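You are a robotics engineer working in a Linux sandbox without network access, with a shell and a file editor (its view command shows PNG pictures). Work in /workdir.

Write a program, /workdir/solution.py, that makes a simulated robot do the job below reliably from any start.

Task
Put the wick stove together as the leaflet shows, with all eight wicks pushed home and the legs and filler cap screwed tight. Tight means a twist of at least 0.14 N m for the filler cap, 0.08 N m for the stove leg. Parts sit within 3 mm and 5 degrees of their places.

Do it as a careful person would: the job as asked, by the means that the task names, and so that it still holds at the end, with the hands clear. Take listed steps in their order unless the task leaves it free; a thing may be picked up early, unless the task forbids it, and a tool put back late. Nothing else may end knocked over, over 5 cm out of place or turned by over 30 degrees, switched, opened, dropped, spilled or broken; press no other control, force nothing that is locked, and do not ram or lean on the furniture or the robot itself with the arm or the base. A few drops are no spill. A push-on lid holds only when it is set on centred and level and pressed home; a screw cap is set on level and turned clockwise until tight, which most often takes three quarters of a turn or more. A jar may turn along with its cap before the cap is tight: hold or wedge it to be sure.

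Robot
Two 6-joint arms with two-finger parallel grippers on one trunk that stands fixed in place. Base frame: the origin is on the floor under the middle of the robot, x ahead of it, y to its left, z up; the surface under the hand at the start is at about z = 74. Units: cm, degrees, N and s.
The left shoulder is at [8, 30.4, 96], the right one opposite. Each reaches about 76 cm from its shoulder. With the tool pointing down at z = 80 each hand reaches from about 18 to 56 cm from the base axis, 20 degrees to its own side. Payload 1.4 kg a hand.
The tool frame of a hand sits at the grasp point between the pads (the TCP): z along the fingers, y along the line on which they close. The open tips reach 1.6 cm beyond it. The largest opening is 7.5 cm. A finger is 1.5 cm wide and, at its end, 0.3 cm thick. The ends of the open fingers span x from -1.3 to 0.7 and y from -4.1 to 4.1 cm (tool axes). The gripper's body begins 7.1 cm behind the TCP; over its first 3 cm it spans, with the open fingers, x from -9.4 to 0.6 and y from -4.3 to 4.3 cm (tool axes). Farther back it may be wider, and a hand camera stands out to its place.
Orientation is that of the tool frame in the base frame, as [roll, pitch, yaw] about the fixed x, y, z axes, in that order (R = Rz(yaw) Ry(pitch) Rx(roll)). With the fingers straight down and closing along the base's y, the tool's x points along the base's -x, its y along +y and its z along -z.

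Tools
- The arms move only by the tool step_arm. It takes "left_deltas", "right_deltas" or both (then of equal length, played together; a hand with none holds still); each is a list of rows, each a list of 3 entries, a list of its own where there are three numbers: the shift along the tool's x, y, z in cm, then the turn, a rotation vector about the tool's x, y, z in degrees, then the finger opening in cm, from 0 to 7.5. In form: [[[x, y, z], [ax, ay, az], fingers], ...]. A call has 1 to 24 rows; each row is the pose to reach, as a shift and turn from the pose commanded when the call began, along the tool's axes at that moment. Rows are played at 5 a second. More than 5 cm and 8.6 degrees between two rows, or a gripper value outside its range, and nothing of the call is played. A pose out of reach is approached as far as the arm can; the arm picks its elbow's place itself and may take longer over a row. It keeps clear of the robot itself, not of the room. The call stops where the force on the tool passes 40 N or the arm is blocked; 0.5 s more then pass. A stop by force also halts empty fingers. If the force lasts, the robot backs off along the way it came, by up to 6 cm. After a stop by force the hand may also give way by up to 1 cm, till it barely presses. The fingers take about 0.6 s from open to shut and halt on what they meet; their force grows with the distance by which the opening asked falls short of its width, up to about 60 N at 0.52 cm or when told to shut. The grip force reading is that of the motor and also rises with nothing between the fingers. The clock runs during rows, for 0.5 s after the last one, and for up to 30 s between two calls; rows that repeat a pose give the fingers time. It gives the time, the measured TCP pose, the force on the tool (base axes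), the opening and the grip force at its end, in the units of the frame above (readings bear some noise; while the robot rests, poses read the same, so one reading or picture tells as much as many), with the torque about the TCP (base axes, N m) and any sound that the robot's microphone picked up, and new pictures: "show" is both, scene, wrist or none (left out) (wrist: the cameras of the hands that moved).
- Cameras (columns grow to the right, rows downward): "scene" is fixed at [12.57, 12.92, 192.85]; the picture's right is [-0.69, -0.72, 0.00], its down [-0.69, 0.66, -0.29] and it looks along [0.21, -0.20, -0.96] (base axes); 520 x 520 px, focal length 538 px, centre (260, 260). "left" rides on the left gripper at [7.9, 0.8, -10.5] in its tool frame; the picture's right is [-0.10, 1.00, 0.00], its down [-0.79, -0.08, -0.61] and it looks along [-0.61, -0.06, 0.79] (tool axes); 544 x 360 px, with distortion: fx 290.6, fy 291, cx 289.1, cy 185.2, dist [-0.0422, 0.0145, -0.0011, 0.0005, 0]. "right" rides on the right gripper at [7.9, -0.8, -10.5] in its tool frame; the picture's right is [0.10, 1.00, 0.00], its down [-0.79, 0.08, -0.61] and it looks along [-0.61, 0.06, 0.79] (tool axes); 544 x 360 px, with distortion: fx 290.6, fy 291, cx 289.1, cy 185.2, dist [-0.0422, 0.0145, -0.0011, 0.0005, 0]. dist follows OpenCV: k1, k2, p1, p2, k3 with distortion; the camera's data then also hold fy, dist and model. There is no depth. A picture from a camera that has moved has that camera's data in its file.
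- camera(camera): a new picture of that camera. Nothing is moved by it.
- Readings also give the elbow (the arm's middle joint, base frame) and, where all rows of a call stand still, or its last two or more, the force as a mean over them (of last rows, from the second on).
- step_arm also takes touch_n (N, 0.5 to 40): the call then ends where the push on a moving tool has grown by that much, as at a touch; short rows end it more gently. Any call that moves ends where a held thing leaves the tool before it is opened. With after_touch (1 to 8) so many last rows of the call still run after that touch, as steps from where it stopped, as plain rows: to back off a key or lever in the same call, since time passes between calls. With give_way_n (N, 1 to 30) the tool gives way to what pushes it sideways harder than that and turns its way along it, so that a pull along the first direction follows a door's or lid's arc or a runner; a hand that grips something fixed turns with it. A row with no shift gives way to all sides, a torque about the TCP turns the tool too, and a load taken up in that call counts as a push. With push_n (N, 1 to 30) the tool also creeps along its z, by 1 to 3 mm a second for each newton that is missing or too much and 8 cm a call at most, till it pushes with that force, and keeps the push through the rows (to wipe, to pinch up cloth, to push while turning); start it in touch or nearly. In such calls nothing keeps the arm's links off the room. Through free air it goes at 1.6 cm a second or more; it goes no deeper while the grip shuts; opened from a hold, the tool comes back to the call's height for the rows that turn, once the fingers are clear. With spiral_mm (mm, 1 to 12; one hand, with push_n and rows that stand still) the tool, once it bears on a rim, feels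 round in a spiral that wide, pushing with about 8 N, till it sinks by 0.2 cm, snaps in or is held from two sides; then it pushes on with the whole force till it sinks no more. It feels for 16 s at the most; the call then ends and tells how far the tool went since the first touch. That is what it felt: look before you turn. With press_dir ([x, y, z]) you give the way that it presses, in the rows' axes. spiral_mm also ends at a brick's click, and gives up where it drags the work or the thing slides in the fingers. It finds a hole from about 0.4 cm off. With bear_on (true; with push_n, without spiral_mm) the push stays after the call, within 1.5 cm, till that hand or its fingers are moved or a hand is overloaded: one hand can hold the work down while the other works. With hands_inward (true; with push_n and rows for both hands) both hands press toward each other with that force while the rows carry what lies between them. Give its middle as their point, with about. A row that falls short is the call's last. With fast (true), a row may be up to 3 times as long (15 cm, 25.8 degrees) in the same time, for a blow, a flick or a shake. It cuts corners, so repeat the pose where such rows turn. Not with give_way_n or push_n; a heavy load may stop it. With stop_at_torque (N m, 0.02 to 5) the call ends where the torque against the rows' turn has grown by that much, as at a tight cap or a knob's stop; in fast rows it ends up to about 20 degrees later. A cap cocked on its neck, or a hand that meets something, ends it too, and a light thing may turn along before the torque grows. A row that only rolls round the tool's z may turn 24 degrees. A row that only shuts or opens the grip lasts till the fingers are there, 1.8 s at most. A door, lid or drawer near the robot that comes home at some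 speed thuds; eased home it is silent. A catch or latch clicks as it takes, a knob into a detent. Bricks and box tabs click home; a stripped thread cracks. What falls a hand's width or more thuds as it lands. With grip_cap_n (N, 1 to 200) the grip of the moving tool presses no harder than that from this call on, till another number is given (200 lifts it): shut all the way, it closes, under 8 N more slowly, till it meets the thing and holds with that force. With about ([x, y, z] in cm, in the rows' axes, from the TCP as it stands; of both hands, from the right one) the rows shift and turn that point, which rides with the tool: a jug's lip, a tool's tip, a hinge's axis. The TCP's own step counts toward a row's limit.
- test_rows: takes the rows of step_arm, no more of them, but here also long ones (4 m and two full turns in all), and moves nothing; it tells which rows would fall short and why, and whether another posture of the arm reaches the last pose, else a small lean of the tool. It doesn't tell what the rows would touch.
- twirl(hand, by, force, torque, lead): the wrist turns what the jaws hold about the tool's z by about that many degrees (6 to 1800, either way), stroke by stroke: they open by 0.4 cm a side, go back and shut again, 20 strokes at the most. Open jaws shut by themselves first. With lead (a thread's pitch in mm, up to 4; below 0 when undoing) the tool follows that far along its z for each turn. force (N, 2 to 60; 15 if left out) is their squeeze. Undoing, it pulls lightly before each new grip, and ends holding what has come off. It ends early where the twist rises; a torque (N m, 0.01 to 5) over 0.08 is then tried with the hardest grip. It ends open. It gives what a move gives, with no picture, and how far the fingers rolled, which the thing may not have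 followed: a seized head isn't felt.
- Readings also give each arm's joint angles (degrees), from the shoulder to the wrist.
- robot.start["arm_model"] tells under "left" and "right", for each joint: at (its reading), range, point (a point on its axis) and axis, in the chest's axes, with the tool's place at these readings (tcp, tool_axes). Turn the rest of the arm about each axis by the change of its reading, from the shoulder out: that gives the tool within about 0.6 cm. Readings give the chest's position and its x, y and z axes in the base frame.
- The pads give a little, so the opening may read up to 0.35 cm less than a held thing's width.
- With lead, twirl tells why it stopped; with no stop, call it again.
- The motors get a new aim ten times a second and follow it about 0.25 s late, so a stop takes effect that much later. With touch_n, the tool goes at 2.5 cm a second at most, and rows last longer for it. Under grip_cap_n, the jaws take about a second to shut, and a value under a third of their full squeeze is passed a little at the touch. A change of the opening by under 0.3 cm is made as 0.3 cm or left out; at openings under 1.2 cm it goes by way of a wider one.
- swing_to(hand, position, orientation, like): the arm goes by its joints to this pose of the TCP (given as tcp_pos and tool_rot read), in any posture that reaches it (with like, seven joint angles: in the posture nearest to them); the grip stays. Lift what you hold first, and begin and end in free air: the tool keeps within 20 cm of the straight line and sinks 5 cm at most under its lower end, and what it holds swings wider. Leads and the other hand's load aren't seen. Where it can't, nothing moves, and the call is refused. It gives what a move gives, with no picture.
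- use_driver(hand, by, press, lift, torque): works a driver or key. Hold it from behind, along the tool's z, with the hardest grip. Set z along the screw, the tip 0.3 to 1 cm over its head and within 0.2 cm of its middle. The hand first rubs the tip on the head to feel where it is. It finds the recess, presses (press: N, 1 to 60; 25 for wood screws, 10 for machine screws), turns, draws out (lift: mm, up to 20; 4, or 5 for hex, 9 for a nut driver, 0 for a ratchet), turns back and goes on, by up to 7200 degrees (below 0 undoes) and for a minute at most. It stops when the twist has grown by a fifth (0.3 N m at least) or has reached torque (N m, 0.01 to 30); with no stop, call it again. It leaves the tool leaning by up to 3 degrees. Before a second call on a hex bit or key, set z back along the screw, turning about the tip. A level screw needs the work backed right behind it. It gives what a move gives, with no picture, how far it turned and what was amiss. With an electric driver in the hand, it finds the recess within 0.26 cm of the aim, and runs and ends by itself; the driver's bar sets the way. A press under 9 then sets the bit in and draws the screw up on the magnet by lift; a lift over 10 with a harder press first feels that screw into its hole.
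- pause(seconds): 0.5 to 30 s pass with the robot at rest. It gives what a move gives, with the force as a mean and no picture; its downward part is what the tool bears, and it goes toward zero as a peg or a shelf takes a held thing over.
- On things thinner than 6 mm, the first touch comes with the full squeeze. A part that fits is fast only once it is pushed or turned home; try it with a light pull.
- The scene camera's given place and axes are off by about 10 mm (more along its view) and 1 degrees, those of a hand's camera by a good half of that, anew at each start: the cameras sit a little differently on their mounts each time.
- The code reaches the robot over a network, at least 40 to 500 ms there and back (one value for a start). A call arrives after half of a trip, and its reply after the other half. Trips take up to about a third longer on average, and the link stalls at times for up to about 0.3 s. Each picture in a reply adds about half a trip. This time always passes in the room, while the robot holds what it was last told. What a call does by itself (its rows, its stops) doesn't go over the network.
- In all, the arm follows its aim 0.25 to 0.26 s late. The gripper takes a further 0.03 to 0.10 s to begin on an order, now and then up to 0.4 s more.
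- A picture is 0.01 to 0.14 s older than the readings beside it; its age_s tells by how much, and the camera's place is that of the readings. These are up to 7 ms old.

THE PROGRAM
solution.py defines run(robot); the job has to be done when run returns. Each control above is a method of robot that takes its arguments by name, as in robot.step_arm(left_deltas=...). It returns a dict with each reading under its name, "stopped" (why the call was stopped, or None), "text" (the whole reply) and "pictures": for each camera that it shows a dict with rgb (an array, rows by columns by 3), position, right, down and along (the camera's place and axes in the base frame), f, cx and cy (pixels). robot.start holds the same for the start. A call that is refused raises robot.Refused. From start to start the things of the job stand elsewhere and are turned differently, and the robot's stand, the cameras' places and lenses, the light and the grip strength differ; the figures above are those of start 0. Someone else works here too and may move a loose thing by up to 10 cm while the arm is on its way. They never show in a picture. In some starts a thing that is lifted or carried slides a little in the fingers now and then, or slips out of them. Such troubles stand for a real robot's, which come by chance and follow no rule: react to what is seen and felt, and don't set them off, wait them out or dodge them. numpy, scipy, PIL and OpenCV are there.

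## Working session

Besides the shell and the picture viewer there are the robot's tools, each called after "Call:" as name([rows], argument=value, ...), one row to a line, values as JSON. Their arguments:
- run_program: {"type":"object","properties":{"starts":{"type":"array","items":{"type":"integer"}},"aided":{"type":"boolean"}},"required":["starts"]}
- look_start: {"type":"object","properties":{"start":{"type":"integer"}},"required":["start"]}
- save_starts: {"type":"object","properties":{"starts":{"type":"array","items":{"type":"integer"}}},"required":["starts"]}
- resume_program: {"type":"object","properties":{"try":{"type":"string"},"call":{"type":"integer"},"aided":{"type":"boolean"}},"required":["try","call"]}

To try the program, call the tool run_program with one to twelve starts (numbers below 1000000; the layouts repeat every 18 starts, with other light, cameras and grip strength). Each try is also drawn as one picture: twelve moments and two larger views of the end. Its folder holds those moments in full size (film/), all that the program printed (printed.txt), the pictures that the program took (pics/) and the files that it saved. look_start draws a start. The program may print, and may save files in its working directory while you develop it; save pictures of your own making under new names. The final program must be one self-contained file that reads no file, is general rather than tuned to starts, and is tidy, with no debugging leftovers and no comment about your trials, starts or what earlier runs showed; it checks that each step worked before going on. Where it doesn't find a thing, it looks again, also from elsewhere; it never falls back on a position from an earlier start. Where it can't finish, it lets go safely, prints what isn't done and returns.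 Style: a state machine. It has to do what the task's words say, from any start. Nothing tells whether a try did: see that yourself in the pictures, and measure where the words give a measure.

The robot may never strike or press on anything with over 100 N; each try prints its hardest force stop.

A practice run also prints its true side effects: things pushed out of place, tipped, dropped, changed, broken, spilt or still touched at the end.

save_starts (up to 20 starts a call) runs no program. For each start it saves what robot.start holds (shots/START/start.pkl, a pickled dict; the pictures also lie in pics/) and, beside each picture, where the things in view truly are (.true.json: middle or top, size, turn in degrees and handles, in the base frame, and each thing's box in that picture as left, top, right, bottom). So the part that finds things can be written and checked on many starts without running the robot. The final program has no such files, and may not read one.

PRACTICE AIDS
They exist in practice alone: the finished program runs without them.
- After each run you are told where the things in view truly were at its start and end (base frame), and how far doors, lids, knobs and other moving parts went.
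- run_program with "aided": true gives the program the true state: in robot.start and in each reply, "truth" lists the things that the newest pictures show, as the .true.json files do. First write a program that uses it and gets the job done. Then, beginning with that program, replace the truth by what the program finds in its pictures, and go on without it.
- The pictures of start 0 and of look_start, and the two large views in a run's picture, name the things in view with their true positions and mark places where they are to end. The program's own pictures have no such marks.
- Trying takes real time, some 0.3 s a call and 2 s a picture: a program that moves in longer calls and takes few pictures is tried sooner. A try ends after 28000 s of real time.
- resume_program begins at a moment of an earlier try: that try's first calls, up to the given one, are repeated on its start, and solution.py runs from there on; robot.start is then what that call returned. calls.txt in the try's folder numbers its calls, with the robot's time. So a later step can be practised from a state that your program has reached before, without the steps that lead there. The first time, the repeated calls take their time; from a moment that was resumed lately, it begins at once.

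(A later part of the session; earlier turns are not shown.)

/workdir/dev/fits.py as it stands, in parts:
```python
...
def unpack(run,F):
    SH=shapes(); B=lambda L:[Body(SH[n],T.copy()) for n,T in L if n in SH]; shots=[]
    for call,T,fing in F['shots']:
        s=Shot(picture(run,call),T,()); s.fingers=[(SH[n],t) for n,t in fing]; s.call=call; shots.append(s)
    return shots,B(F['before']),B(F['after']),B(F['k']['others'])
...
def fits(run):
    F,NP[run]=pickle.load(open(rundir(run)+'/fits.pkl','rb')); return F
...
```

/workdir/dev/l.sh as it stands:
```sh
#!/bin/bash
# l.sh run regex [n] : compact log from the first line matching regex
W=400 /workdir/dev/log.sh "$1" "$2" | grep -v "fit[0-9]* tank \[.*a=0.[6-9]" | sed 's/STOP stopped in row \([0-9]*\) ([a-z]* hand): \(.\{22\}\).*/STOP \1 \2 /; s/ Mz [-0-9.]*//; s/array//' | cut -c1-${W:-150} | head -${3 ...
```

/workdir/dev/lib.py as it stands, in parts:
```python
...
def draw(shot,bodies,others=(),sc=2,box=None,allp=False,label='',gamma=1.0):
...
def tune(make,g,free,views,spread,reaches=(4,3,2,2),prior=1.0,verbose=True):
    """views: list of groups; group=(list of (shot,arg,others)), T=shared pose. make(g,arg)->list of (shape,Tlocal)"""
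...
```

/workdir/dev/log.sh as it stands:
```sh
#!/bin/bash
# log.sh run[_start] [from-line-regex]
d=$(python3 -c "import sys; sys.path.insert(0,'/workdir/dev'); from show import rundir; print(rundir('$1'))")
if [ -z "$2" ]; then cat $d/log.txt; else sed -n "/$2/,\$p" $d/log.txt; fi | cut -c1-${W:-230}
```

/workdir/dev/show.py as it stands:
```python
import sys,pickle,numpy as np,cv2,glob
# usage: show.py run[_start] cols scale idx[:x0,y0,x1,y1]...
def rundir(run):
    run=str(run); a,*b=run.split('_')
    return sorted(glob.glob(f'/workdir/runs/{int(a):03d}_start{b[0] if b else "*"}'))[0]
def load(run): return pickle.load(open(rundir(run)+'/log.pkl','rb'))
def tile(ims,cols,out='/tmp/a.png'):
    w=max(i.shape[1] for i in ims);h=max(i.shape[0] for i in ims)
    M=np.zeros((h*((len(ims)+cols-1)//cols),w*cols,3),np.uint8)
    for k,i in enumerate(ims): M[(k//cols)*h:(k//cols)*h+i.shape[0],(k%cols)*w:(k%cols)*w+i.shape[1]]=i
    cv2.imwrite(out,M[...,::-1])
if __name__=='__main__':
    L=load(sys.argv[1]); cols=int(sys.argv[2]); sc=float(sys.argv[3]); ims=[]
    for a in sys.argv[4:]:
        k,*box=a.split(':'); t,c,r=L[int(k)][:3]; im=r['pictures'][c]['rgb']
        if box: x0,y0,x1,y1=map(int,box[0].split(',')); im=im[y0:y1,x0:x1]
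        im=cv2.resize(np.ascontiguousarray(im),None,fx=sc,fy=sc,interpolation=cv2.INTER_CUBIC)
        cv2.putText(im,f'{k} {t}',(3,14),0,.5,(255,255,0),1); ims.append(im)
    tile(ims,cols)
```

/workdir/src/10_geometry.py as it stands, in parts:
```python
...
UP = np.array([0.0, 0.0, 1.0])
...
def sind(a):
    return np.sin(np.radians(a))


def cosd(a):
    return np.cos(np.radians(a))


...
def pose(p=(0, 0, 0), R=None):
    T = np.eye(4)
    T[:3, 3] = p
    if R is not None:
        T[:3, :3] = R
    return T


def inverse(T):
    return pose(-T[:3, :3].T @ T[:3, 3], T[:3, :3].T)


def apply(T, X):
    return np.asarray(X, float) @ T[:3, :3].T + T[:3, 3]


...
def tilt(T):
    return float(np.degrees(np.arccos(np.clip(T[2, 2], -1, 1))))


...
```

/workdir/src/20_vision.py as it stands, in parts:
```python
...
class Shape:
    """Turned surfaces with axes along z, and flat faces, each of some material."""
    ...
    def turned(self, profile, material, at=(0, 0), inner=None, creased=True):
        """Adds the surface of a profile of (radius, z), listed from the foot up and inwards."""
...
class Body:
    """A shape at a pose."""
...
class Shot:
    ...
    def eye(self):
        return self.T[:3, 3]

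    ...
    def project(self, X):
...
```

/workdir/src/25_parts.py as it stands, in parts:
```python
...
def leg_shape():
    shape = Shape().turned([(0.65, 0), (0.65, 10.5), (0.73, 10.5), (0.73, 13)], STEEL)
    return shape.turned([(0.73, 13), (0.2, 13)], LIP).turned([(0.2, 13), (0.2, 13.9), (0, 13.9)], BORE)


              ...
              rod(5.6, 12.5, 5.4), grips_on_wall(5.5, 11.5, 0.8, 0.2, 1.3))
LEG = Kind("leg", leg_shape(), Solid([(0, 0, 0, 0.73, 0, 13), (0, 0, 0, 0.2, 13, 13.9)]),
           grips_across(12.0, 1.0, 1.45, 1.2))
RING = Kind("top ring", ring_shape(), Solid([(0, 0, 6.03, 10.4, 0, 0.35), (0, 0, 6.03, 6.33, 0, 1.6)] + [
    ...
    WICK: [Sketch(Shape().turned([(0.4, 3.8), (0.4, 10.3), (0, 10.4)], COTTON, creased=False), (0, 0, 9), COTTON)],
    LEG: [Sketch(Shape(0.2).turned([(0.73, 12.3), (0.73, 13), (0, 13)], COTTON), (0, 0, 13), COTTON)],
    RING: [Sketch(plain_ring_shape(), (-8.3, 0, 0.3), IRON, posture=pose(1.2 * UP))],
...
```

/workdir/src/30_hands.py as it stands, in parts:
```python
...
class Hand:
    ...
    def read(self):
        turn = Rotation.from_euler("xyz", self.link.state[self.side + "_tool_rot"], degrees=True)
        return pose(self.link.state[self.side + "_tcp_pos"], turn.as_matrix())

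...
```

View /tmp/a.png

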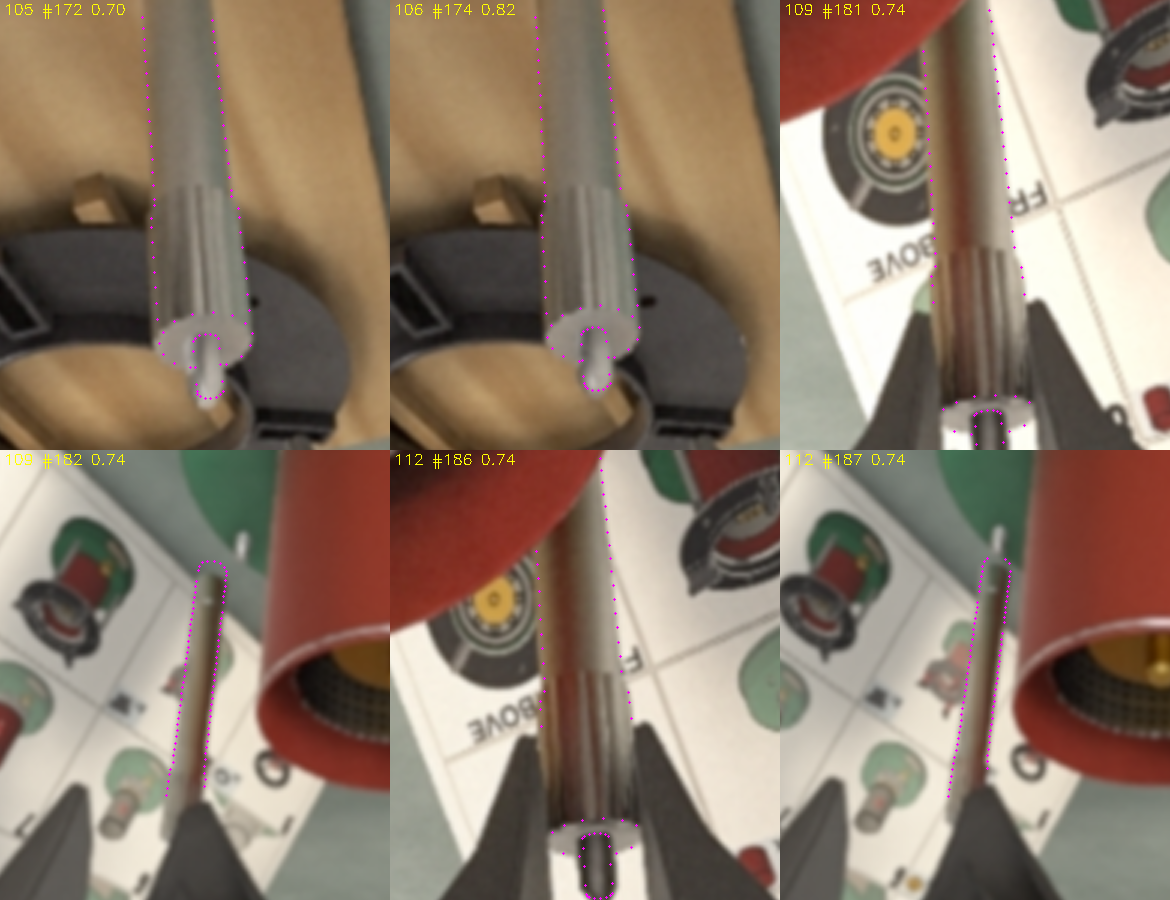

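```bash
cd /workdir && for s in 0 1 5 6; do echo "=== $s"; grep -E "PLAN|INSPECT|TROUBLE|TRUE|checkpoint" runs/021_start$s/log.txt | sed 's/array//; s/  */ /g' | cut -c1-90 | awk '{printf "%s |", $0; if ($0 ~ /checkpoint/) print ""}' | cut -c1-900; echo; done
```

```text
=== 0
== checkpoint 56 0 done real 187s |
 PLAN narrow sleeve [24.19 -0.6 74.04] 1s left 10 5.2 5.0  | INSPECT [ 0.28 -0.02 2.4 ] | TRUE (([0., 0., 0.]), 0) |== checkpoint 79 1 done real 251s |
 PLAN flame spreader [ 35.7 -23.59 75.01] 1s right 20 1.3 4.4  | INSPECT [0.1 0.16 0.87] | TRUE (([ 0. , -0.1, 0. ]), 0) |== checkpoint 104 2 done real 305s |
 PLAN wide sleeve [ 47.62 -19.51 75.03] 1s right 30 0.2 4.8  | INSPECT [ 0.1 -0.06 1. ] | TRUE (([ 0.1, 0. , -0. ]), 0) |== checkpoint 134 3 done real 376s |
 PLAN casing [ 54.83 -40.38 74.54] 1s right 30 0.2 5.6  | INSPECT [0.2 0.01 0.43] | TRUE (([ 0.1, 0. , -0.1]), 0) |== checkpoint 170 4 done real 448s |
 PLAN leg [25.12 37.8 75. ] 1s left 30 1.45 4.1  |!! TROUBLE the fingers lost the leg | PLAN leg [51.98 2.5 79.78] 1s left 40 1.45 3.4  |!! TROUBLE the left arm was held up |!! TROUBLE the left hand has no free way |!! TROUBLE the left hand has no free way |!! TROUBLE the left hand has no free way |!! TROUBLE the left hand has no free way |!! TROUBLE the left hand has no free way |

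=== 1
== checkpoint 56 0 done real 173s |
 PLAN narrow sleeve [ 44.3 -11.32 74.96] 1s left 30 5.2 2.0  | INSPECT [ 0.36 -0. 3. ] |!! TROUBLE the narrow sleeve does not sit right | PLAN narrow sleeve [48.49 7.36 81.4 ] 1s left 20 5.2 1.0  |!! TROUBLE the narrow sleeve does not go in | INSPECT [ 0.25 -0.05 2.13] | TRUE (([0., 0., 0.]), 0) |== checkpoint 120 1 done real 321s |
 PLAN flame spreader [ 43.98 -20.34 74.95] 1s left 50 1.3 6.4  | INSPECT [0.17 0.18 1.83] | TRUE (([ 0.1 , -0.01, 0. ]), 0) |== checkpoint 148 2 done real 374s |
 PLAN wide sleeve [ 55.23 -13.14 75.07] 1s right 40 0.2 6.5  | INSPECT [ 0.04 -0.1 0.65] | TRUE (([ 0.1 , -0.01, -0. ]), 0) |== checkpoint 185 3 done real 442s |
 PLAN casing [ 61.68 -36.61 74.5 ] 1s right 50 0.2 7.2  | INSPECT [0.02 0. 0.25] | TRUE (([ 0.1 , -0.01, -0.1 ]), 0) |== checkpoint 222 4 done real 510s |
 PLAN leg [38.84 38.5 75. ] 1s left 40 1.45 3.9  |!! TROUBLE the leg does not go in |!! TROUBLE the leg does not go in |!! TROUBLE the leg does not go in |!! TROUBLE the leg does not go in | INSPECT [ 0.12 -0.26 0.39] | TRUE  |== checkpoint 398 5 done real 965s |
 PLAN leg [39.06 44.3 75. ] 1s left 20 1.45 1.0  | INSPECT [ 0.26 -0.48 1.49] |!! TROUBLE the leg does not sit right | PLAN leg [44.3 1.02 79.14] 1s left 20 1.45 1.0  |!! TROUBLE the stove is not where it was |!! TROUBLE the stove is not where it was |!! TROUBLE the stove is not where it was |!! TROUBLE the stove is not where it was |!! TROUBLE the stove is not where it was |!! TROUBLE the stove is not where it was |

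=== 5
== checkpoint 57 0 done real 181s |
 PLAN narrow sleeve [37.33 2.85 74.96] 1s left 10 5.2 0.0  | INSPECT [ 0.21 -0.03 2.17] | TRUE (([-0., 0., 0.]), 0) |== checkpoint 84 1 done real 249s |
 PLAN flame spreader [39.7 -9.6 75. ] 1s left 20 1.3 3.2  | INSPECT [0.14 0.16 0.59] | TRUE (([0.11, 0.09, 0. ]), 0) |== checkpoint 111 2 done real 302s |
 PLAN wide sleeve [50.91 -7.5 74.99] 1s left 40 0.2 5.8  | INSPECT [ 0.12 -0.1 0.22] | TRUE (([-0., 0., -0.]), 0) |== checkpoint 146 3 done real 371s |
 PLAN casing [ 57.06 -22.98 74.91] 1s right 60 0.2 8.2  | INSPECT [ 0.14 -0.05 0.56] | TRUE (([-0.1 , 0.01, -0.1 ]), 0) |== checkpoint 185 4 done real 448s |
 PLAN leg [32.69 43.21 75. ] 1s left 20 1.45 1.0  | INSPECT [ 0.16 -0.12 1.87] | TRUE  |== checkpoint 256 5 done real 662s |
 PLAN leg [32.82 54.8 75. ] 1s left 10 1.45 0.0  | INSPECT [ 0.55 -0.03 3.51] |!! TROUBLE the leg does not sit right | PLAN leg [32.76 49. 75. ] 1s left 10 1.45 0.0  |!! TROUBLE the left hand has no free way |!! TROUBLE the left hand has no free way |!! TROUBLE the left hand has no free way |!! TROUBLE the left hand has no free way |!! TROUBLE the left hand has no free way |!! TROUBLE the left hand has no free way |

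=== 6
== checkpoint 56 0 done real 181s |
 PLAN narrow sleeve [53.96 -7.41 75.04] 1s left 40 5.2 3.1  | INSPECT [ 0.2 -0.02 1.68] | TRUE (([ 0.1 , -0.01, 0. ]), 0) |== checkpoint 85 1 done real 258s |
 PLAN flame spreader [ 44.99 -19.04 75.06] 1s left 50 1.3 6.4  | INSPECT [ 0.4 -0.03 0.82] |!! TROUBLE the flame spreader does not sit right | PLAN flame spreader [46.46 8.96 87.67] 1s left 10 1.3 5.0  | INSPECT [0.1 0.14 1.34] | TRUE (([-0.09, 0.11, 0. ]), 0) |== checkpoint 139 2 done real 362s |
 PLAN wide sleeve [ 56.32 -18.05 74.98] 1s right 40 0.2 6.0  | INSPECT [ 0.31 -0.1 1.18] |!! TROUBLE the wide sleeve does not sit right | PLAN wide sleeve [46.42 8.67 80.3 ] 1s left 20 0.2 6.5  |!! TROUBLE the left hand has no free way | INSPECT [ 0.17 -0.13 0.98] | TRUE (([ 0.11, 0.09, -0. ]), 0) |== checkpoint 223 3 done real 544s |
 PLAN casing [ 62.69 -34.21 74.73] 1s right 50 0.2 7.2  | INSPECT [0.09 0.01 0.9 ] | TRUE (([ 0.01, 0.1 , -0.1 ]), 0) |== checkpoint 259 4 done real 634s |
 PLAN leg [35.5 39.68 75. ] 1s left 30 1.45 2.4  |!! TROUBLE the leg does not go in |!! TROUBLE the leg does not go in |!! TROUBLE the leg does not go in |!! TROUBLE the leg does not go in |!! TROUBLE the leg does not go in |!! TROUBLE the fingers lost the leg | PLAN leg [35.42 45.48 75. ] 1s left 30 1.45 2.4  |!! TROUBLE the leg does not go in |
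```

```bash
cd /workdir && W=130 dev/l.sh 21_5 "-- fetch leg" 200 | awk '/-- fasten/{f=1} /-- release/{f=0} {if(!f || /STOP/ || /-- /) print}' | head -50; cat dev/lib.py
```

```text
-- fetch leg 
   PLAN leg [32.69 43.21 75.  ] 1s left 20 1.45 1.0 
#186 t332 l 8x 22.9cm 48d > 31.61,43.50,91.46 F -3,-2,-1 o 2.62  
   fit108 leg [187] a=0.63 n=127 d=-0.51,0.21,0.46 r=0.2,0.2,0.0
#188 t334 l 2x 0.7cm 0d > 31.31,43.56,91.86 F 1,-0,1 o 2.62  
   fit109 leg [189] a=0.64 n=125 d=-0.22,-0.08,0.19 r=0.1,0.0,-0.0
#190 t336 l 6x 3.9cm 0d > 31.12,43.29,88.12 F -2,0,1 o 2.62  
#191 t338 l 6x 0.0cm 0d > 31.14,43.28,87.92 F -1,-0,0 o 2.62  
#192 t340 l 6x 0.3cm 1d > 30.87,43.45,88.12 F 2,2,-1 o 2.62  
#193 t342 l 6x 0.2cm 0d > 30.83,43.46,87.93 F -2,-0,-1 o 2.62  
#194 t343 l 1x 0.0cm 0d > 30.87,43.43,87.91 F -3,-1,1 o 1.48  
#195 t345 l 4x 4.4cm 0d > 30.99,43.46,92.22 F -0,1,-2 o 1.48  
-- carry leg 
#196 t350 r 24x 71.8cm 101d > 23.37,-52.10,101.11 F 2,-2,1 o 1.48  
#197 t352 r 2x 0.6cm 1d > 22.68,-52.08,101.29 F 2,-1,1 o 1.48  
#198 t354 r 6x 1.5cm 2d > 22.45,-51.71,102.74 F 2,-2,3 o 1.48  
#199 t357 l 13x 30.0cm 42d > 49.31,19.99,95.22 F -5,1,-2 o 1.48  
#200 t362 r 19x 54.7cm 117d > 36.48,1.17,100.77 F -6,-4,-3 o 7.5  
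-- insert leg 
   fit112 leg [201, 202] a=0.81 n=171 d=0.82,-0.36,-0.60 r=-0.8,-1.0,-0.0
   OFF [1.02 0.83 1.33]
#203 t365 l 3x 1.2cm 1d > 48.60,20.31,94.32 F 3,-2,0 o 1.48  
   fit115 leg [204, 205] a=0.73 n=153 d=0.11,-0.05,0.10 r=-0.5,-1.2,0.0
   OFF [ 0.18 -0.02  0.4 ]
#206 t368 l 6x 0.2cm 1d > 48.84,20.27,94.30 F 2,-1,1 o 1.48  
#207 t370 l 4x 1.7cm 0d touch_=16 > 48.69,20.32,92.72 F 2,-0,6 o 1.48  
   fit118 leg [208, 209] a=0.63 n=141 d=0.69,-0.07,-0.23 r=0.1,-1.7,0.0
   OFF [0.35 0.03 2.69]
-- fasten leg 
#242 t437 l 19x 2.5cm 130d stop_a=0.15 > 49.49,20.69,92.72 F 3,-1,1 o 1.46 STOP 17 the torque grew by the 
#246 t445 l 12x 1.0cm 40d stop_a=0.3 > 49.26,21.65,92.78 F -5,1,-2 o 0.0 STOP 9 the held thing left th 
#250 t451 l 12x 1.0cm 40d stop_a=0.3 > 48.53,21.23,92.78 F -1,1,-0 o 0.0 STOP 3 the held thing left th 
-- release leg 
#251 t452 l 1x 0.0cm 0d > 48.54,21.22,92.77 F -0,0,1 o 0.0  
#252 t453 l 1x 0.0cm 0d > 48.64,21.15,92.76 F 2,0,1 o 2.6  
#253 t454 l 3x 4.4cm 0d > 48.75,21.25,97.14 F -9,2,-3 o 2.6  
-- inspect leg 
   fit122 leg [255, 256] a=0.70 n=258 d=0.13,-0.10,-0.12 r=-1.5,-1.1,0.0
   INSPECT [ 0.16 -0.12  1.87]
   TRUE 
== checkpoint 256 5 done real 662s
-- fetch leg 
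   PLAN leg [32.82 54.8  75.  ] 1s left 10 1.45 0.0 
#257 t462 l 15x 37.8cm 91d > 31.82,54.44,91.29 F 3,3,0 o 2.6  
#258 t464 l 6x 0.0cm 0d > 31.98,54.58,91.36 F -2,-1,-1 o 2.6  
#259 t466 l 6x 0.3cm 0d > 31.73,54.68,91.49 F 0,0,0 o 2.6  
   fit123 leg [260] a=0.48 n=132 d=-0.22,0.43,-0.04 r=0.2,0.1,-0.0
#261 t468 l 6x 4.2cm 0d > 31.66,55.09,87.55 F -1,-0,0 o 2.6  
#262 t469 l 1x 0.0cm 0d > 31.63,55.11,87.51 F 2,1,3 o 1.46  
#263 t471 l 5x 4.6cm 0d > 31.66,55.21,91.86 F 1,0,-2 o 1.46  
import glob,pickle,sys,os,time,json
for f in sorted(glob.glob('/workdir/src/*.py')): exec(compile(open(f).read(),f,'exec'))
sys.path.insert(0,'/workdir/dev')
from show import load, tile
np.set_printoptions(precision=2,suppress=True,linewidth=200)
def start_of(s): return pickle.load(open(f'/workdir/shots/{s}/start.pkl','rb'))
def read_pose(r,h): return pose(r[h+'_tcp_pos'],Rotation.from_euler('xyz',r[h+'_tool_rot'],degrees=True).as_matrix())
def draw(shot,bodies,others=(),sc=2,box=None,allp=False,label='',gamma=1.0):
    im=cv2.resize((255*(np.clip(shot.rgb,0,255)/255)**gamma).astype(np.uint8),None,fx=sc,fy=sc,interpolation=cv2.INTER_CUBIC)
    P=np.zeros((0,2))
    if bodies:
        if allp:
            X=np.vstack([apply(b.T,b.shape.outline(apply(inverse(b.T),shot.eye))[0]) for b in bodies])
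            X=X[cast_all([*bodies,*others,*shot.own_parts()],shot.eye,unit(X-shot.eye))[0]>norm(X-shot.eye)-.06]
        else: X=Edges(shot,bodies,others).X
        P=shot.project(X)
        for u in np.clip(P,-99,9999): cv2.circle(im,tuple(((u+.5)*sc).astype(int)),1,(255,0,255),-1)
    if box is not None:
        if len(box)==2:
            c=(P.min(0)+P.max(0))/2 if len(P) else shot.size/2
            x0=int(np.clip(c[0]-box[0]/2,0,shot.size[0]-box[0])); y0=int(np.clip(c[1]-box[1]/2,0,shot.size[1]-box[1])); box=(x0,y0,x0+box[0],y0+box[1])
        im=np.ascontiguousarray(im[int(box[1]*sc):int(box[3]*sc),int(box[0]*sc):int(box[2]*sc)])
    cv2.putText(im,str(label),(3,14),0,.5,(255,255,0),1)
    return im
from scipy.spatial import cKDTree
def tune(make,g,free,views,spread,reaches=(4,3,2,2),prior=1.0,verbose=True):
    """views: list of groups; group=(list of (shot,arg,others)), T=shared pose. make(g,arg)->list of (shape,Tlocal)"""
    for reach in reaches:
        n=len(free); H=np.diag(np.r_[np.full(n,1/prior**2),np.tile(1/np.array(spread,float)**2,len(views))]); b=np.zeros(len(H)); allerr=[]
        cache={}
        def mk(i,arg):
            if (i,arg) not in cache: cache[i,arg]=make(g if i<0 else {**g,free[i]:g[free[i]]+.01},arg)
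            return cache[i,arg]
        for vi,v in enumerate(views):
            sl=slice(n+6*vi,n+6*vi+6); v.setdefault('x',np.zeros(6)); v.setdefault('T0',v['T'].copy()); b[sl]-=v['x']/np.array(spread,float)**2
            for shot,arg,others in v['shots']:
                B=[Body(s,v['T']@T) for s,T in mk(-1,arg)]; e=Edges(shot,B,others)
                if v.get('keep'): k=v['keep'](shot.project(e.X)); e.X,e.normals,e.contrast=e.X[k],e.normals[k],e.contrast[k]
                if len(e)<5: continue
                px=shot.project(e.X); found,st=e.search(px,reach); err=((found-px)*e.normals).sum(1)
                w=np.clip((st-2)/10,0,1)/(1+(err/max(.8,reach/4))**2)/max(1,len(e)/60)/.5; allerr.append(np.abs(err[st>5]))
                J=np.zeros((len(e),len(H))); F=v['T']; P=apply(inverse(F),e.X)
                pull=np.stack([((shot.project(e.X+.01*a)-px)*e.normals).sum(1)/.01 for a in F[:3,:3].T],1); J[:,sl]=np.c_[pull,np.radians(np.cross(P,pull))]
                for i in range(n):
                    O=[(F@T,*s.outline(apply(inverse(F@T),shot.eye))) for s,T in mk(i,arg)]
                    X=np.vstack([apply(T,p) for T,p,_ in O]); D=np.vstack([d@T[:3,:3].T for T,_,d in O]); dd,j=cKDTree(X).query(e.X)
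                    J[:,i]=np.where(dd<.025,((shot.project(X[j])-px)*e.normals).sum(1)/.01,0)
                H+=J.T@(J*w[:,None]); b+=J.T@(w*err)
        x=np.linalg.solve(H,b)
        for i,k in enumerate(free): g[k]=float(g[k]+x[i])
        for vi,v in enumerate(views): d=x[n+6*vi:n+6*vi+6]; v['x']+=d; v['T']=v['T']@pose(d[:3],from_rotvec(d[3:]))
        if verbose: print(reach,'med %.2f'%np.median(np.concatenate(allerr)),{k:round(g[k],2) for k in free})
    return g
class FakeLink:
    def __init__(s,r): s.state=r
def truth_of(r,name): return [t for t in r['truth'] if t['name']==name]
def calibrated(L,T0,start,tags=('tank','cal')):
    """hands calibrated from the tank views of a log; returns shot(i)"""
    link=FakeLink(start); H={h:Hand(link,h) for h in ('left','right')}; sight=[]
    def shot(i):
        t,c,r=L[i][:3]; link.state=r; h=H[c]; tool=h.tool
        return Shot(r['pictures'][c],tool@h.mount,gripper_bodies(tool,h.opening))
    for h in H.values():
        idx=[i for i,(t,c,r) in enumerate(L) if c==h.side and t in tags]
        op=[i for i,(t,c,r) in enumerate(L) if c==h.side and r[c+'_opening']>7.4]
        if op: h.find_mount([shot(i) for i in op[:4]])
        for i in idx:
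            s=shot(i); b=Body(TANK.shape,T0.copy()); F=match([s],[b],[1,1,1,3,3,3],.75,6,pose(b.place+8*UP),jump=40,reaches=(8,5,3.5,2.5,2,2))
            if F.agreement>.7: sight.append((h,h.read,inverse(s.T)@b.T))
    T=calibrate(list(H.values()),sight,T0); print('tank moved',(inverse(T0)@T)[:3,3],to_rotvec(inverse(T0)@T),len(sight))
    return shot,T@inverse(T0),H
```

```bash
cd /workdir && cat > /tmp/tl.py <<'EOF'
import sys; sys.argv=['x']
exec(open('/workdir/dev/fits.py').read().split("if __name__")[0])
views=[]
for run in ('21_0','21_1','21_5','21_6'):
    k=0
    for i,F in enumerate(fits(run)):
        if F['before'][0][0]==('kind','leg') and len(F['shots'])==2 and F['agreement']>.65 and k<5:
            shots,b0,b1,oth=unpack(run,F); k+=1
            views.append(dict(shots=[(s,0,oth) for s in shots],T=b1[0].T,name=(run,i)))
def make(g,arg):
    s=Shape(0.2).turned([(g['r0'],0),(g['r0'],g['z1']),(g['r1'],g['z1']),(g['r1'],13)],STEEL).turned([(g['r1'],13),(g['rp'],13)],LIP).turned([(g['rp'],13),(g['rp'],g['zp']),(0,g['zp'])],BORE)
    return [(s,np.eye(4))]
g=dict(r0=.65,z1=10.5,r1=.73,rp=.2,zp=13.9)
print(len(views)); tune(make,g,['r0','r1','rp','zp'],views,[.5,.5,.5,2,2,.01],reaches=(4,3,2,2,2))
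print([v['x'][:3].round(2).tolist() for v in views])
ims=[]
for v in views[1::4][:4]:
    for s,_,o in v['shots']: ims.append(draw(s,[Body(make(g,0)[0][0],v['T'])],o,sc=2.5,box=(110,190),gamma=.8,label=str(v['name'])))
tile(ims,4)
EOF
rm -f /tmp/a.png; python3 /tmp/tl.py
```

```text
17
4 med 0.50 {'r0': 0.65, 'r1': 0.73, 'rp': 0.22, 'zp': 13.91}
3 med 0.47 {'r0': 0.65, 'r1': 0.73, 'rp': 0.23, 'zp': 13.91}
2 med 0.44 {'r0': 0.65, 'r1': 0.74, 'rp': 0.23, 'zp': 13.91}
2 med 0.43 {'r0': 0.66, 'r1': 0.74, 'rp': 0.23, 'zp': 13.92}
2 med 0.42 {'r0': 0.66, 'r1': 0.74, 'rp': 0.24, 'zp': 13.92}
[[-0.01, -0.02, -0.0], [0.0, -0.02, -0.0], [-0.0, 0.0, -0.02], [-0.03, -0.09, 0.0], [0.0, 0.01, -0.01], [-0.02, -0.01, -0.01], [-0.01, -0.03, -0.01], [-0.02, 0.01, -0.02], [-0.02, 0.01, -0.04], [-0.01, 0.0, -0.01], [-0.01, 0.01, -0.07], [-0.0, 0.01, -0.06], [-0.01, -0.01, -0.01], [-0.05, 0.01, 0.01], [0.0, 0.0, -0.0], [-0.03, -0.03, -0.0], [-0.18, 0.13, 0.02]]
```

View /tmp/a.png

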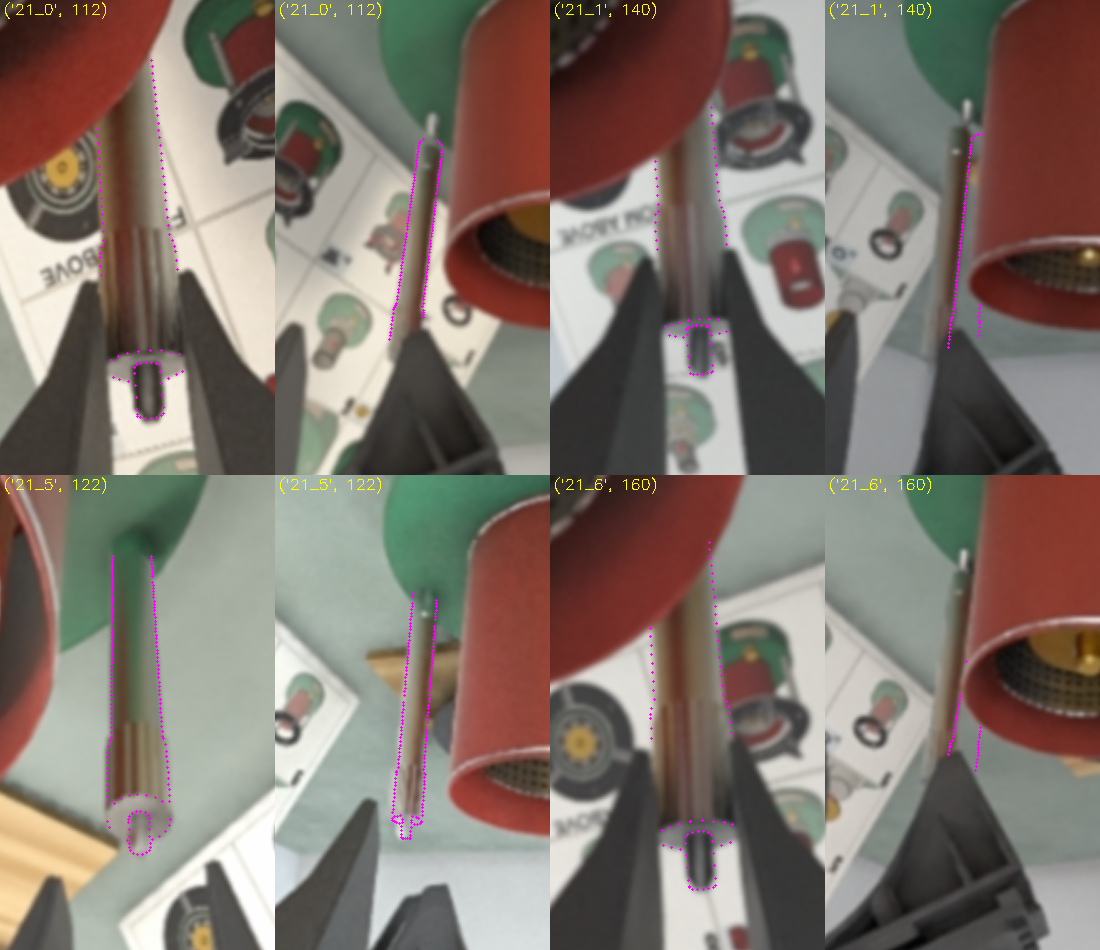

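```bash
cd /workdir && cat > /tmp/tl2.py <<'EOF'
import sys; sys.argv=['x']
exec(open('/workdir/dev/fits.py').read().split("if __name__")[0])
views=[]
for run in ('21_0','21_1','21_5','21_6'):
    for i,F in enumerate(fits(run)):
        if F['before'][0][0]==('kind','leg') and len(F['shots'])==1 and F['after'][0][1][2,3]<77:
            shots,b0,b1,oth=unpack(run,F); T=b1[0].T; top=apply(T,13*UP); ray=top-shots[0].eye
            T=pose(top+ray*(88-top[2])/ray[2]-13*UP)
            views.append(dict(shots=[(s,0,oth) for s in shots],T=T,name=(run,i)))
def make(g,arg):
    s=Shape(0.15).turned([(g['r0'],0),(g['r0'],g['z1']),(g['r1'],g['z1']),(g['r1'],13)],STEEL).turned([(g['r1'],13),(g['rp'],13)],LIP).turned([(g['rp'],13),(g['rp'],g['zp']),(0,g['zp'])],BORE)
    return [(s,np.eye(4))]
g=dict(r0=.69,z1=10.5,r1=.77,rp=.24,zp=14)
print(len(views)); tune(make,g,['r0','r1','rp','zp'],views,[.5,.5,.01,.5,.5,.01],reaches=(4,3,2,2,2))
ims=[]
for v in views[::2][:6]:
    for s,_,o in v['shots']: ims.append(draw(s,[],o,sc=1,gamma=.8)); c=s.project(apply(v['T'],11*UP)).astype(int); ims[-1]=draw(s,[Body(make(g,0)[0][0],v['T'])],o,sc=4,box=(c[0]-35,c[1]-55,c[0]+35,c[1]+55),gamma=.8,label=str(v['name']))
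tile(ims,3)
EOF
rm -f /tmp/a.png; python3 /tmp/tl2.py
```

```text
12
4 med 0.71 {'r0': 0.7, 'r1': 0.8, 'rp': 0.22, 'zp': 13.98}
3 med 0.36 {'r0': 0.7, 'r1': 0.8, 'rp': 0.22, 'zp': 13.98}
2 med 0.31 {'r0': 0.7, 'r1': 0.8, 'rp': 0.21, 'zp': 13.98}
2 med 0.30 {'r0': 0.7, 'r1': 0.81, 'rp': 0.21, 'zp': 13.98}
2 med 0.30 {'r0': 0.7, 'r1': 0.81, 'rp': 0.21, 'zp': 13.98}
```

View /tmp/a.png

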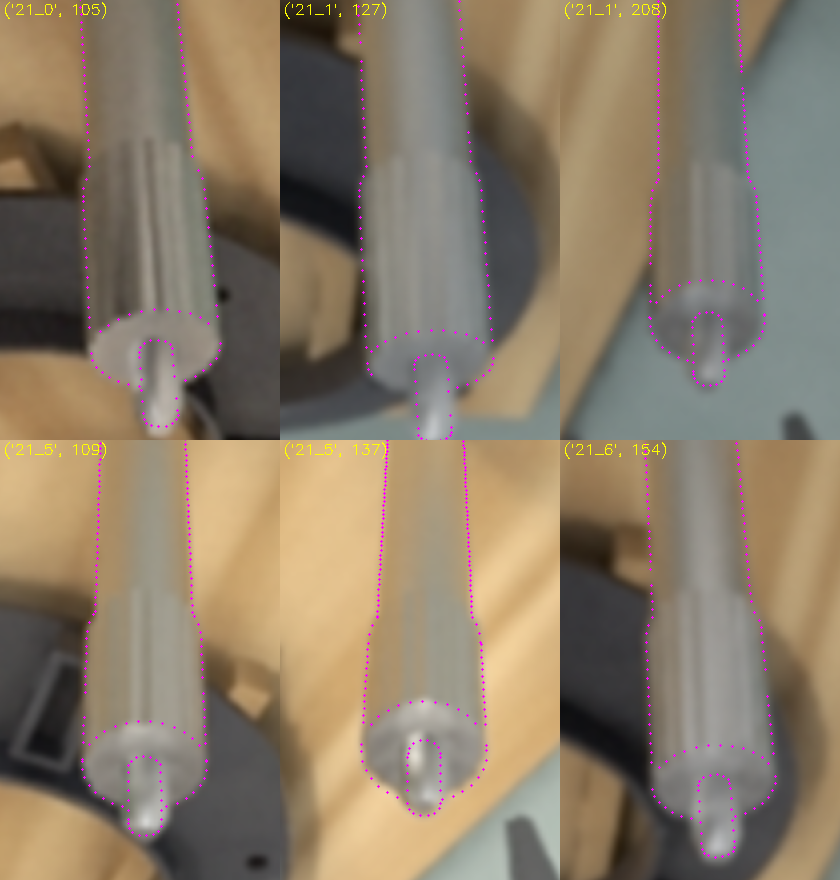

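```bash
cd /workdir && sed -i 's/shape = Shape().turned(\[(0.65, 0), (0.65, 10.5), (0.73, 10.5), (0.73, 13)\], STEEL)/shape = Shape(0.25).turned([(0.7, 0), (0.7, 10.5), (0.8, 10.5), (0.8, 13)], STEEL)/; s/return shape.turned(\[(0.73, 13), (0.2, 13)\], LIP).turned(\[(0.2, 13), (0.2, 13.9), (0, 13.9)\], BORE)/return shape.turned([(0.8, 13), (0.22, 13)], LIP).turned([(0.22, 13), (0.22, 14), (0, 14)], BORE)/; s/Solid(\[(0, 0, 0, 0.73, 0, 13), (0, 0, 0, 0.2, 13, 13.9)\])/Solid([(0, 0, 0, 0.8, 0, 13), (0, 0, 0, 0.22, 13, 14)])/; s/grips_across(12.0, 1.0, 1.45, 1.2)/grips_across(12.0, 1.0, 1.55, 1.2)/; s/\[(0.73, 12.3), (0.73, 13), (0, 13)\]/[(0.8, 12.3), (0.8, 13), (0, 13)]/' src/25_parts.py && grep -n "0.8, 13\|1.55" src/25_parts.py | cut -c1-120; W=110 dev/l.sh 21_1 "-- fetch narrow" 75 | grep -v "^#" | head -32
```

```text
55:    shape = Shape(0.25).turned([(0.7, 0), (0.7, 10.5), (0.8, 10.5), (0.8, 13)], STEEL)
56:    return shape.turned([(0.8, 13), (0.22, 13)], LIP).turned([(0.22, 13), (0.22, 14), (0, 14)], BORE)
222:           grips_across(12.0, 1.0, 1.55, 1.2))
248:    LEG: [Sketch(Shape(0.2).turned([(0.8, 12.3), (0.8, 13), (0, 13)], COTTON), (0, 0, 13), COTTON)],
-- fetch narrow sleeve 
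   PLAN narrow sleeve [ 44.3  -11.32  74.96] 1s left 30 5.2 2.0 
   fit36 narrow sleeve [59] a=0.79 n=94 d=0.11,-0.31,-0.01 r=-0.1,0.2,-0.0
-- carry narrow sleeve 
-- insert narrow sleeve 
   fit39 narrow sleeve [66, 67] a=0.80 n=133 d=-0.19,0.19,0.26 r=0.8,-0.8,-0.0
   OFF [0.18 1.78 1.34]
   fit42 narrow sleeve [69, 70] a=0.79 n=131 d=-0.05,0.03,0.01 r=0.1,0.2,-0.0
   OFF [0.13 0.03 0.38]
   fit45 narrow sleeve [73, 74] a=0.72 n=109 d=0.30,-0.05,-0.09 r=-1.4,-2.5,-0.0
   OFF [0.28 0.04 2.99]
-- release narrow sleeve (([0.01, 0.1 , 0.  ]), 1)
-- inspect narrow sleeve 
   fit49 narrow sleeve [79, 80] a=0.71 n=170 d=0.36,0.06,-0.04 r=0.1,-3.0,0.0
   INSPECT [ 0.36 -0.    3.  ]
!! TROUBLE the narrow sleeve does not sit right
-- recover narrow sleeve (([0., 0., 0.]), 0)
-- fetch narrow sleeve 
   PLAN narrow sleeve [48.49  7.36 81.4 ] 1s left 20 5.2 1.0 
   fit50 narrow sleeve [85] a=0.70 n=88 d=-0.14,0.05,-0.05 r=-0.0,0.2,-0.0
-- carry narrow sleeve 
-- insert narrow sleeve 
   fit53 narrow sleeve [90, 91] a=0.74 n=133 d=-0.13,0.01,0.12 r=-0.3,0.4,-0.0
   OFF [0.14 1.69 0.29]
   fit56 narrow sleeve [94, 95] a=0.72 n=135 d=-0.09,0.01,-0.01 r=-0.1,0.6,-0.0
   OFF [ 0.19 -0.11  0.98]
   fit59 narrow sleeve [99, 100] a=0.67 n=124 d=-0.84,0.58,0.11 r=5.2,7.7,0.0
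   OFF [0.42 2.52 6.02]
!! TROUBLE the narrow sleeve does not go in
-- recover narrow sleeve (([-0.11, -0.09,  2.4 ]), 9)
-- carry narrow sleeve 
-- insert narrow sleeve 
```

```bash
cd /workdir && rm -f /tmp/a.png; python3 dev/fits.py 21_1 4 1.7 170x210 42 49 56 59; W=110 dev/l.sh 21_1 "^#96" 5
```

```text
#96 t174 l 6x 0.2cm 1d > 47.30,9.60,92.94 F 4,-2,0 o 5.16  
#97 t177 l 12x 5.8cm 0d touch_=16 > 47.46,9.44,89.82 F -3,2,-2 o 5.16 STOP 10 the force on the tool  
#98 t194 l 2x 0.0cm 0d push_n=10 spiral=4 > 47.35,9.37,89.63 F -4,3,7 o 5.16  {'ent since the first touch': [-
   fit59 narrow sleeve [99, 100] a=0.67 n=124 d=-0.84,0.58,0.11 r=5.2,7.7,0.0
   OFF [0.42 2.52 6.02]
```

View /tmp/a.png

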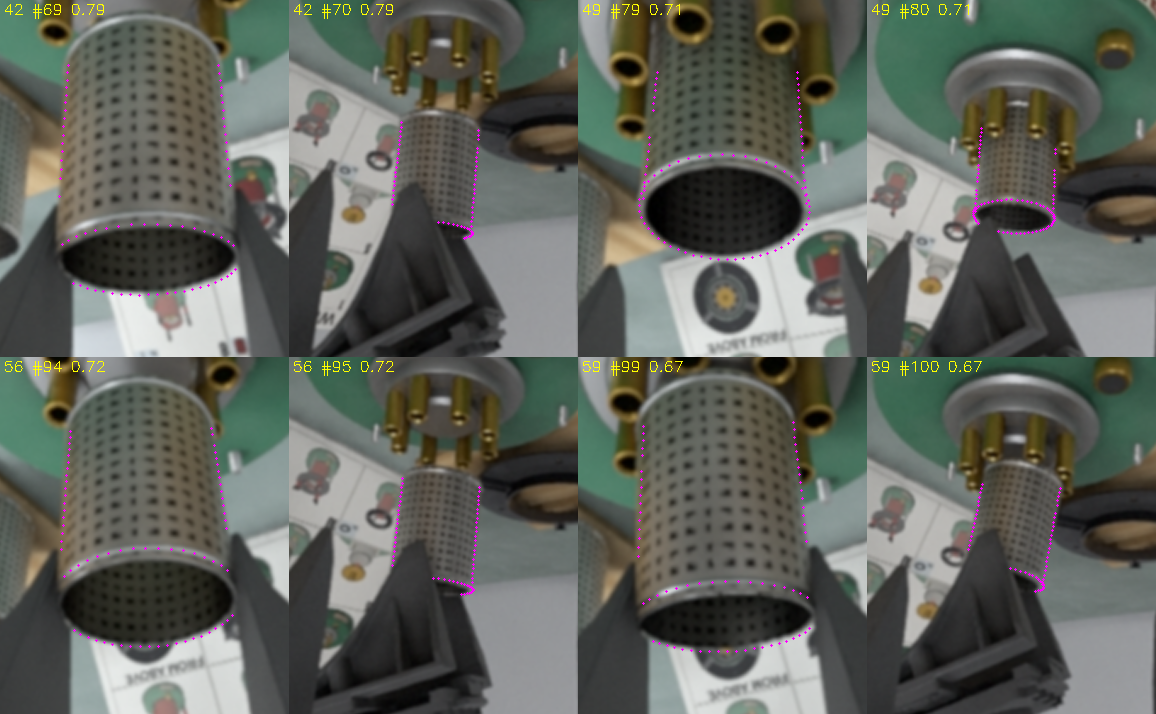

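```bash
cd /workdir && cat > /tmp/ts.py <<'EOF'
import sys; name=sys.argv[1]; sys.argv=['x']
exec(open('/workdir/dev/fits.py').read().split("if __name__")[0])
views=[]
for run in ('21_0','21_1','21_5','21_6'):
    L=[(i,F) for i,F in enumerate(fits(run)) if F['before'][0][0]==('kind',name) and len(F['shots'])==2 and F['agreement']>.6]
    for i,F in L[1:2]+L[-1:]+L[-3:-2]:
        shots,b0,b1,oth=unpack(run,F); T=b1[0].T
        if (i,F)==L[-1]: T=b0[0].T
        views.append(dict(shots=[(s,0,oth) for s in shots],T=T,name=(run,i),tank=oth[0].T,seat=i==L[-1][0]))
def bead(r,z,rho): return [(r+rho*sind(a)/.95,z-rho*cosd(a)/.95) for a in np.arange(22.5,400,45)]
def make(g,arg):
    if name=='casing':
        s=Shape(.3).turned([(g['rw'],0),(g['rw'],g['h']-g['rho'])],RED,inner=INSIDE).turned(bead(g['rb'],g['h']-g['rho'],g['rho']),STEEL)
    else:
        s=Shape(0.25).turned([(g['rw'],g['rho']),(g['rw'],g['h']-g['rho'])],STEEL,inner=INSIDE,creased=False)
        s.turned(bead(g['rb'],g['rho'],g['rho']),STEEL).turned(bead(g['rb'],g['h']-g['rho'],g['rho']),STEEL)
    return [(s,np.eye(4))]
g={'narrow sleeve':dict(rw=2.55,rb=2.55,rho=.13,h=7.1),'wide sleeve':dict(rw=4.25,rb=4.28,rho=.13,h=9.9),'casing':dict(rw=5.5,rb=5.5,rho=.1,h=12.5)}[name]
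print(len(views)); tune(make,g,list(g),views,[.3,.3,.3,2,2,.01],reaches=(4,3,2,2,2,2))
for v in views:
    if v['seat']: O=inverse(v['tank'])@v['T']; print(v['name'],O[:3,3],tilt(O))
ims=[]
for v in views[:2]+views[3:5]:
    for s,_,o in v['shots']: ims.append(draw(s,[Body(make(g,0)[0][0],v['T'])],o,sc=1.7 if name[0]=='n' else 1.1,box=(170,210) if name[0]=='n' else (260,300),gamma=.8,label=str(v['name'])))
tile(ims,4)
EOF
rm -f /tmp/a.png; python3 /tmp/ts.py "narrow sleeve"
```

```text
12
4 med 1.04 {'rw': 2.55, 'rb': 2.55, 'rho': 0.08, 'h': 6.97}
3 med 0.66 {'rw': 2.56, 'rb': 2.54, 'rho': 0.05, 'h': 6.94}
2 med 0.59 {'rw': 2.56, 'rb': 2.51, 'rho': 0.04, 'h': 6.95}
2 med 0.50 {'rw': 2.56, 'rb': 2.5, 'rho': 0.03, 'h': 6.96}
2 med 0.46 {'rw': 2.56, 'rb': 2.51, 'rho': 0.04, 'h': 6.98}
2 med 0.53 {'rw': 2.56, 'rb': 2.5, 'rho': 0.03, 'h': 6.98}
('21_0', 50) [-0.04 -0.01  7.57] 0.535890256985316
('21_1', 72) [-0.12  0.1   7.56] 1.271527471002978
('21_5', 52) [-0.01  0.02  7.53] 0.21875041802672252
('21_6', 52) [-0.02 -0.    7.52] 0.8449301251350032
```

View /tmp/a.png

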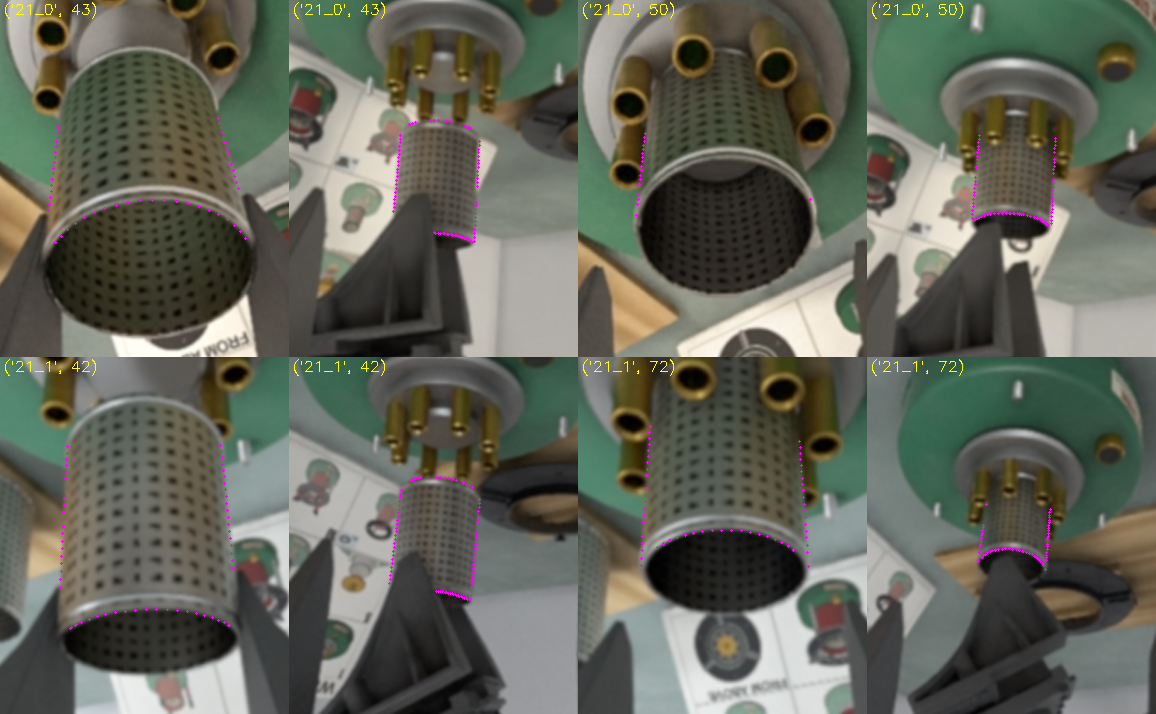

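```bash
cd /workdir && python3 - <<'EOF'
s=open('/tmp/ts.py').read()
a=s.index('def make'); b=s.index('print(len(views))')
s=s[:a]+'''def make(g,arg):
    s=Shape(0.25 if name[0]=='n' else .35).turned([(g['rf'],0),(g['rw'],.35),(g['rw'],g['h']-.35),(g['rt'],g['h'])],RED if name=='casing' else STEEL,inner=INSIDE)
    return [(s,np.eye(4))]
g={'narrow sleeve':dict(rw=2.55,rf=2.6,rt=2.58,h=7.1),'wide sleeve':dict(rw=4.25,rf=4.3,rt=4.28,h=9.9),'casing':dict(rw=5.5,rf=5.5,rt=5.5,h=12.5)}[name]
'''+s[b:]
s=s.replace("print(len(views));","tune(make,g,list(g),views,[.3,.3,.3,2,2,.01],reaches=(6,4),verbose=False);").replace("reaches=(4,3,2,2,2,2)","reaches=(3,2,2)")
open('/tmp/ts.py','w').write(s)
EOF
python3 /tmp/ts.py "casing";  python3 /tmp/ts.py "wide sleeve"; cp /tmp/a.png /tmp/b.png; rm -f /tmp/a.png; python3 /tmp/ts.py "narrow sleeve"; python3 -c "
import cv2,numpy as np
a,b=cv2.imread('/tmp/a.png'),cv2.imread('/tmp/b.png'); w=min(a.shape[1],b.shape[1]); cv2.imwrite('/tmp/a.png',np.vstack([a[:357,:w],b[:,:w]]))"
```

```text
3 med 0.37 {'rw': 5.55, 'rf': 5.53, 'rt': 5.55, 'h': 12.04}
2 med 0.36 {'rw': 5.55, 'rf': 5.53, 'rt': 5.55, 'h': 12.05}
2 med 0.37 {'rw': 5.55, 'rf': 5.53, 'rt': 5.55, 'h': 12.05}
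('21_0', 104) [0.12 0.02 6.02] 0.38112286090126296
('21_1', 126) [ 0.02 -0.01  6.  ] 0.15688512351741005
('21_6', 152) [-0.02  0.11  6.  ] 0.9987094590747939
3 med 0.51 {'rw': 4.29, 'rf': 4.34, 'rt': 4.21, 'h': 9.58}
2 med 0.46 {'rw': 4.29, 'rf': 4.38, 'rt': 4.2, 'h': 9.57}
2 med 0.48 {'rw': 4.29, 'rf': 4.37, 'rt': 4.19, 'h': 9.55}
('21_0', 81) [0.05 0.14 6.56] 0.12053807432476506
('21_0', 81) [0.05 0.14 6.56] 0.12053807432174142
('21_1', 106) [-0.04  0.06  6.72] 0.3572118957313749
('21_1', 106) [-0.04  0.06  6.72] 0.3572118957313749
('21_5', 86) [ 0.01 -0.16  6.62] 0.7547261901343847
('21_5', 86) [ 0.01 -0.16  6.62] 0.75472619013197
('21_6', 132) [ 0.01 -0.02  6.56] 0.991829920033015
3 med 0.48 {'rw': 2.56, 'rf': 2.59, 'rt': 2.44, 'h': 6.85}
2 med 0.45 {'rw': 2.56, 'rf': 2.59, 'rt': 2.45, 'h': 6.85}
2 med 0.45 {'rw': 2.56, 'rf': 2.6, 'rt': 2.45, 'h': 6.84}
('21_0', 50) [-0.05 -0.03  7.62] 0.7439881343285363
('21_1', 72) [-0.13  0.09  7.62] 1.4811813095001154
('21_5', 52) [-0.04 -0.02  7.59] 0.41278416886290564
('21_6', 52) [-0.07  0.02  7.59] 1.42971059936814
```

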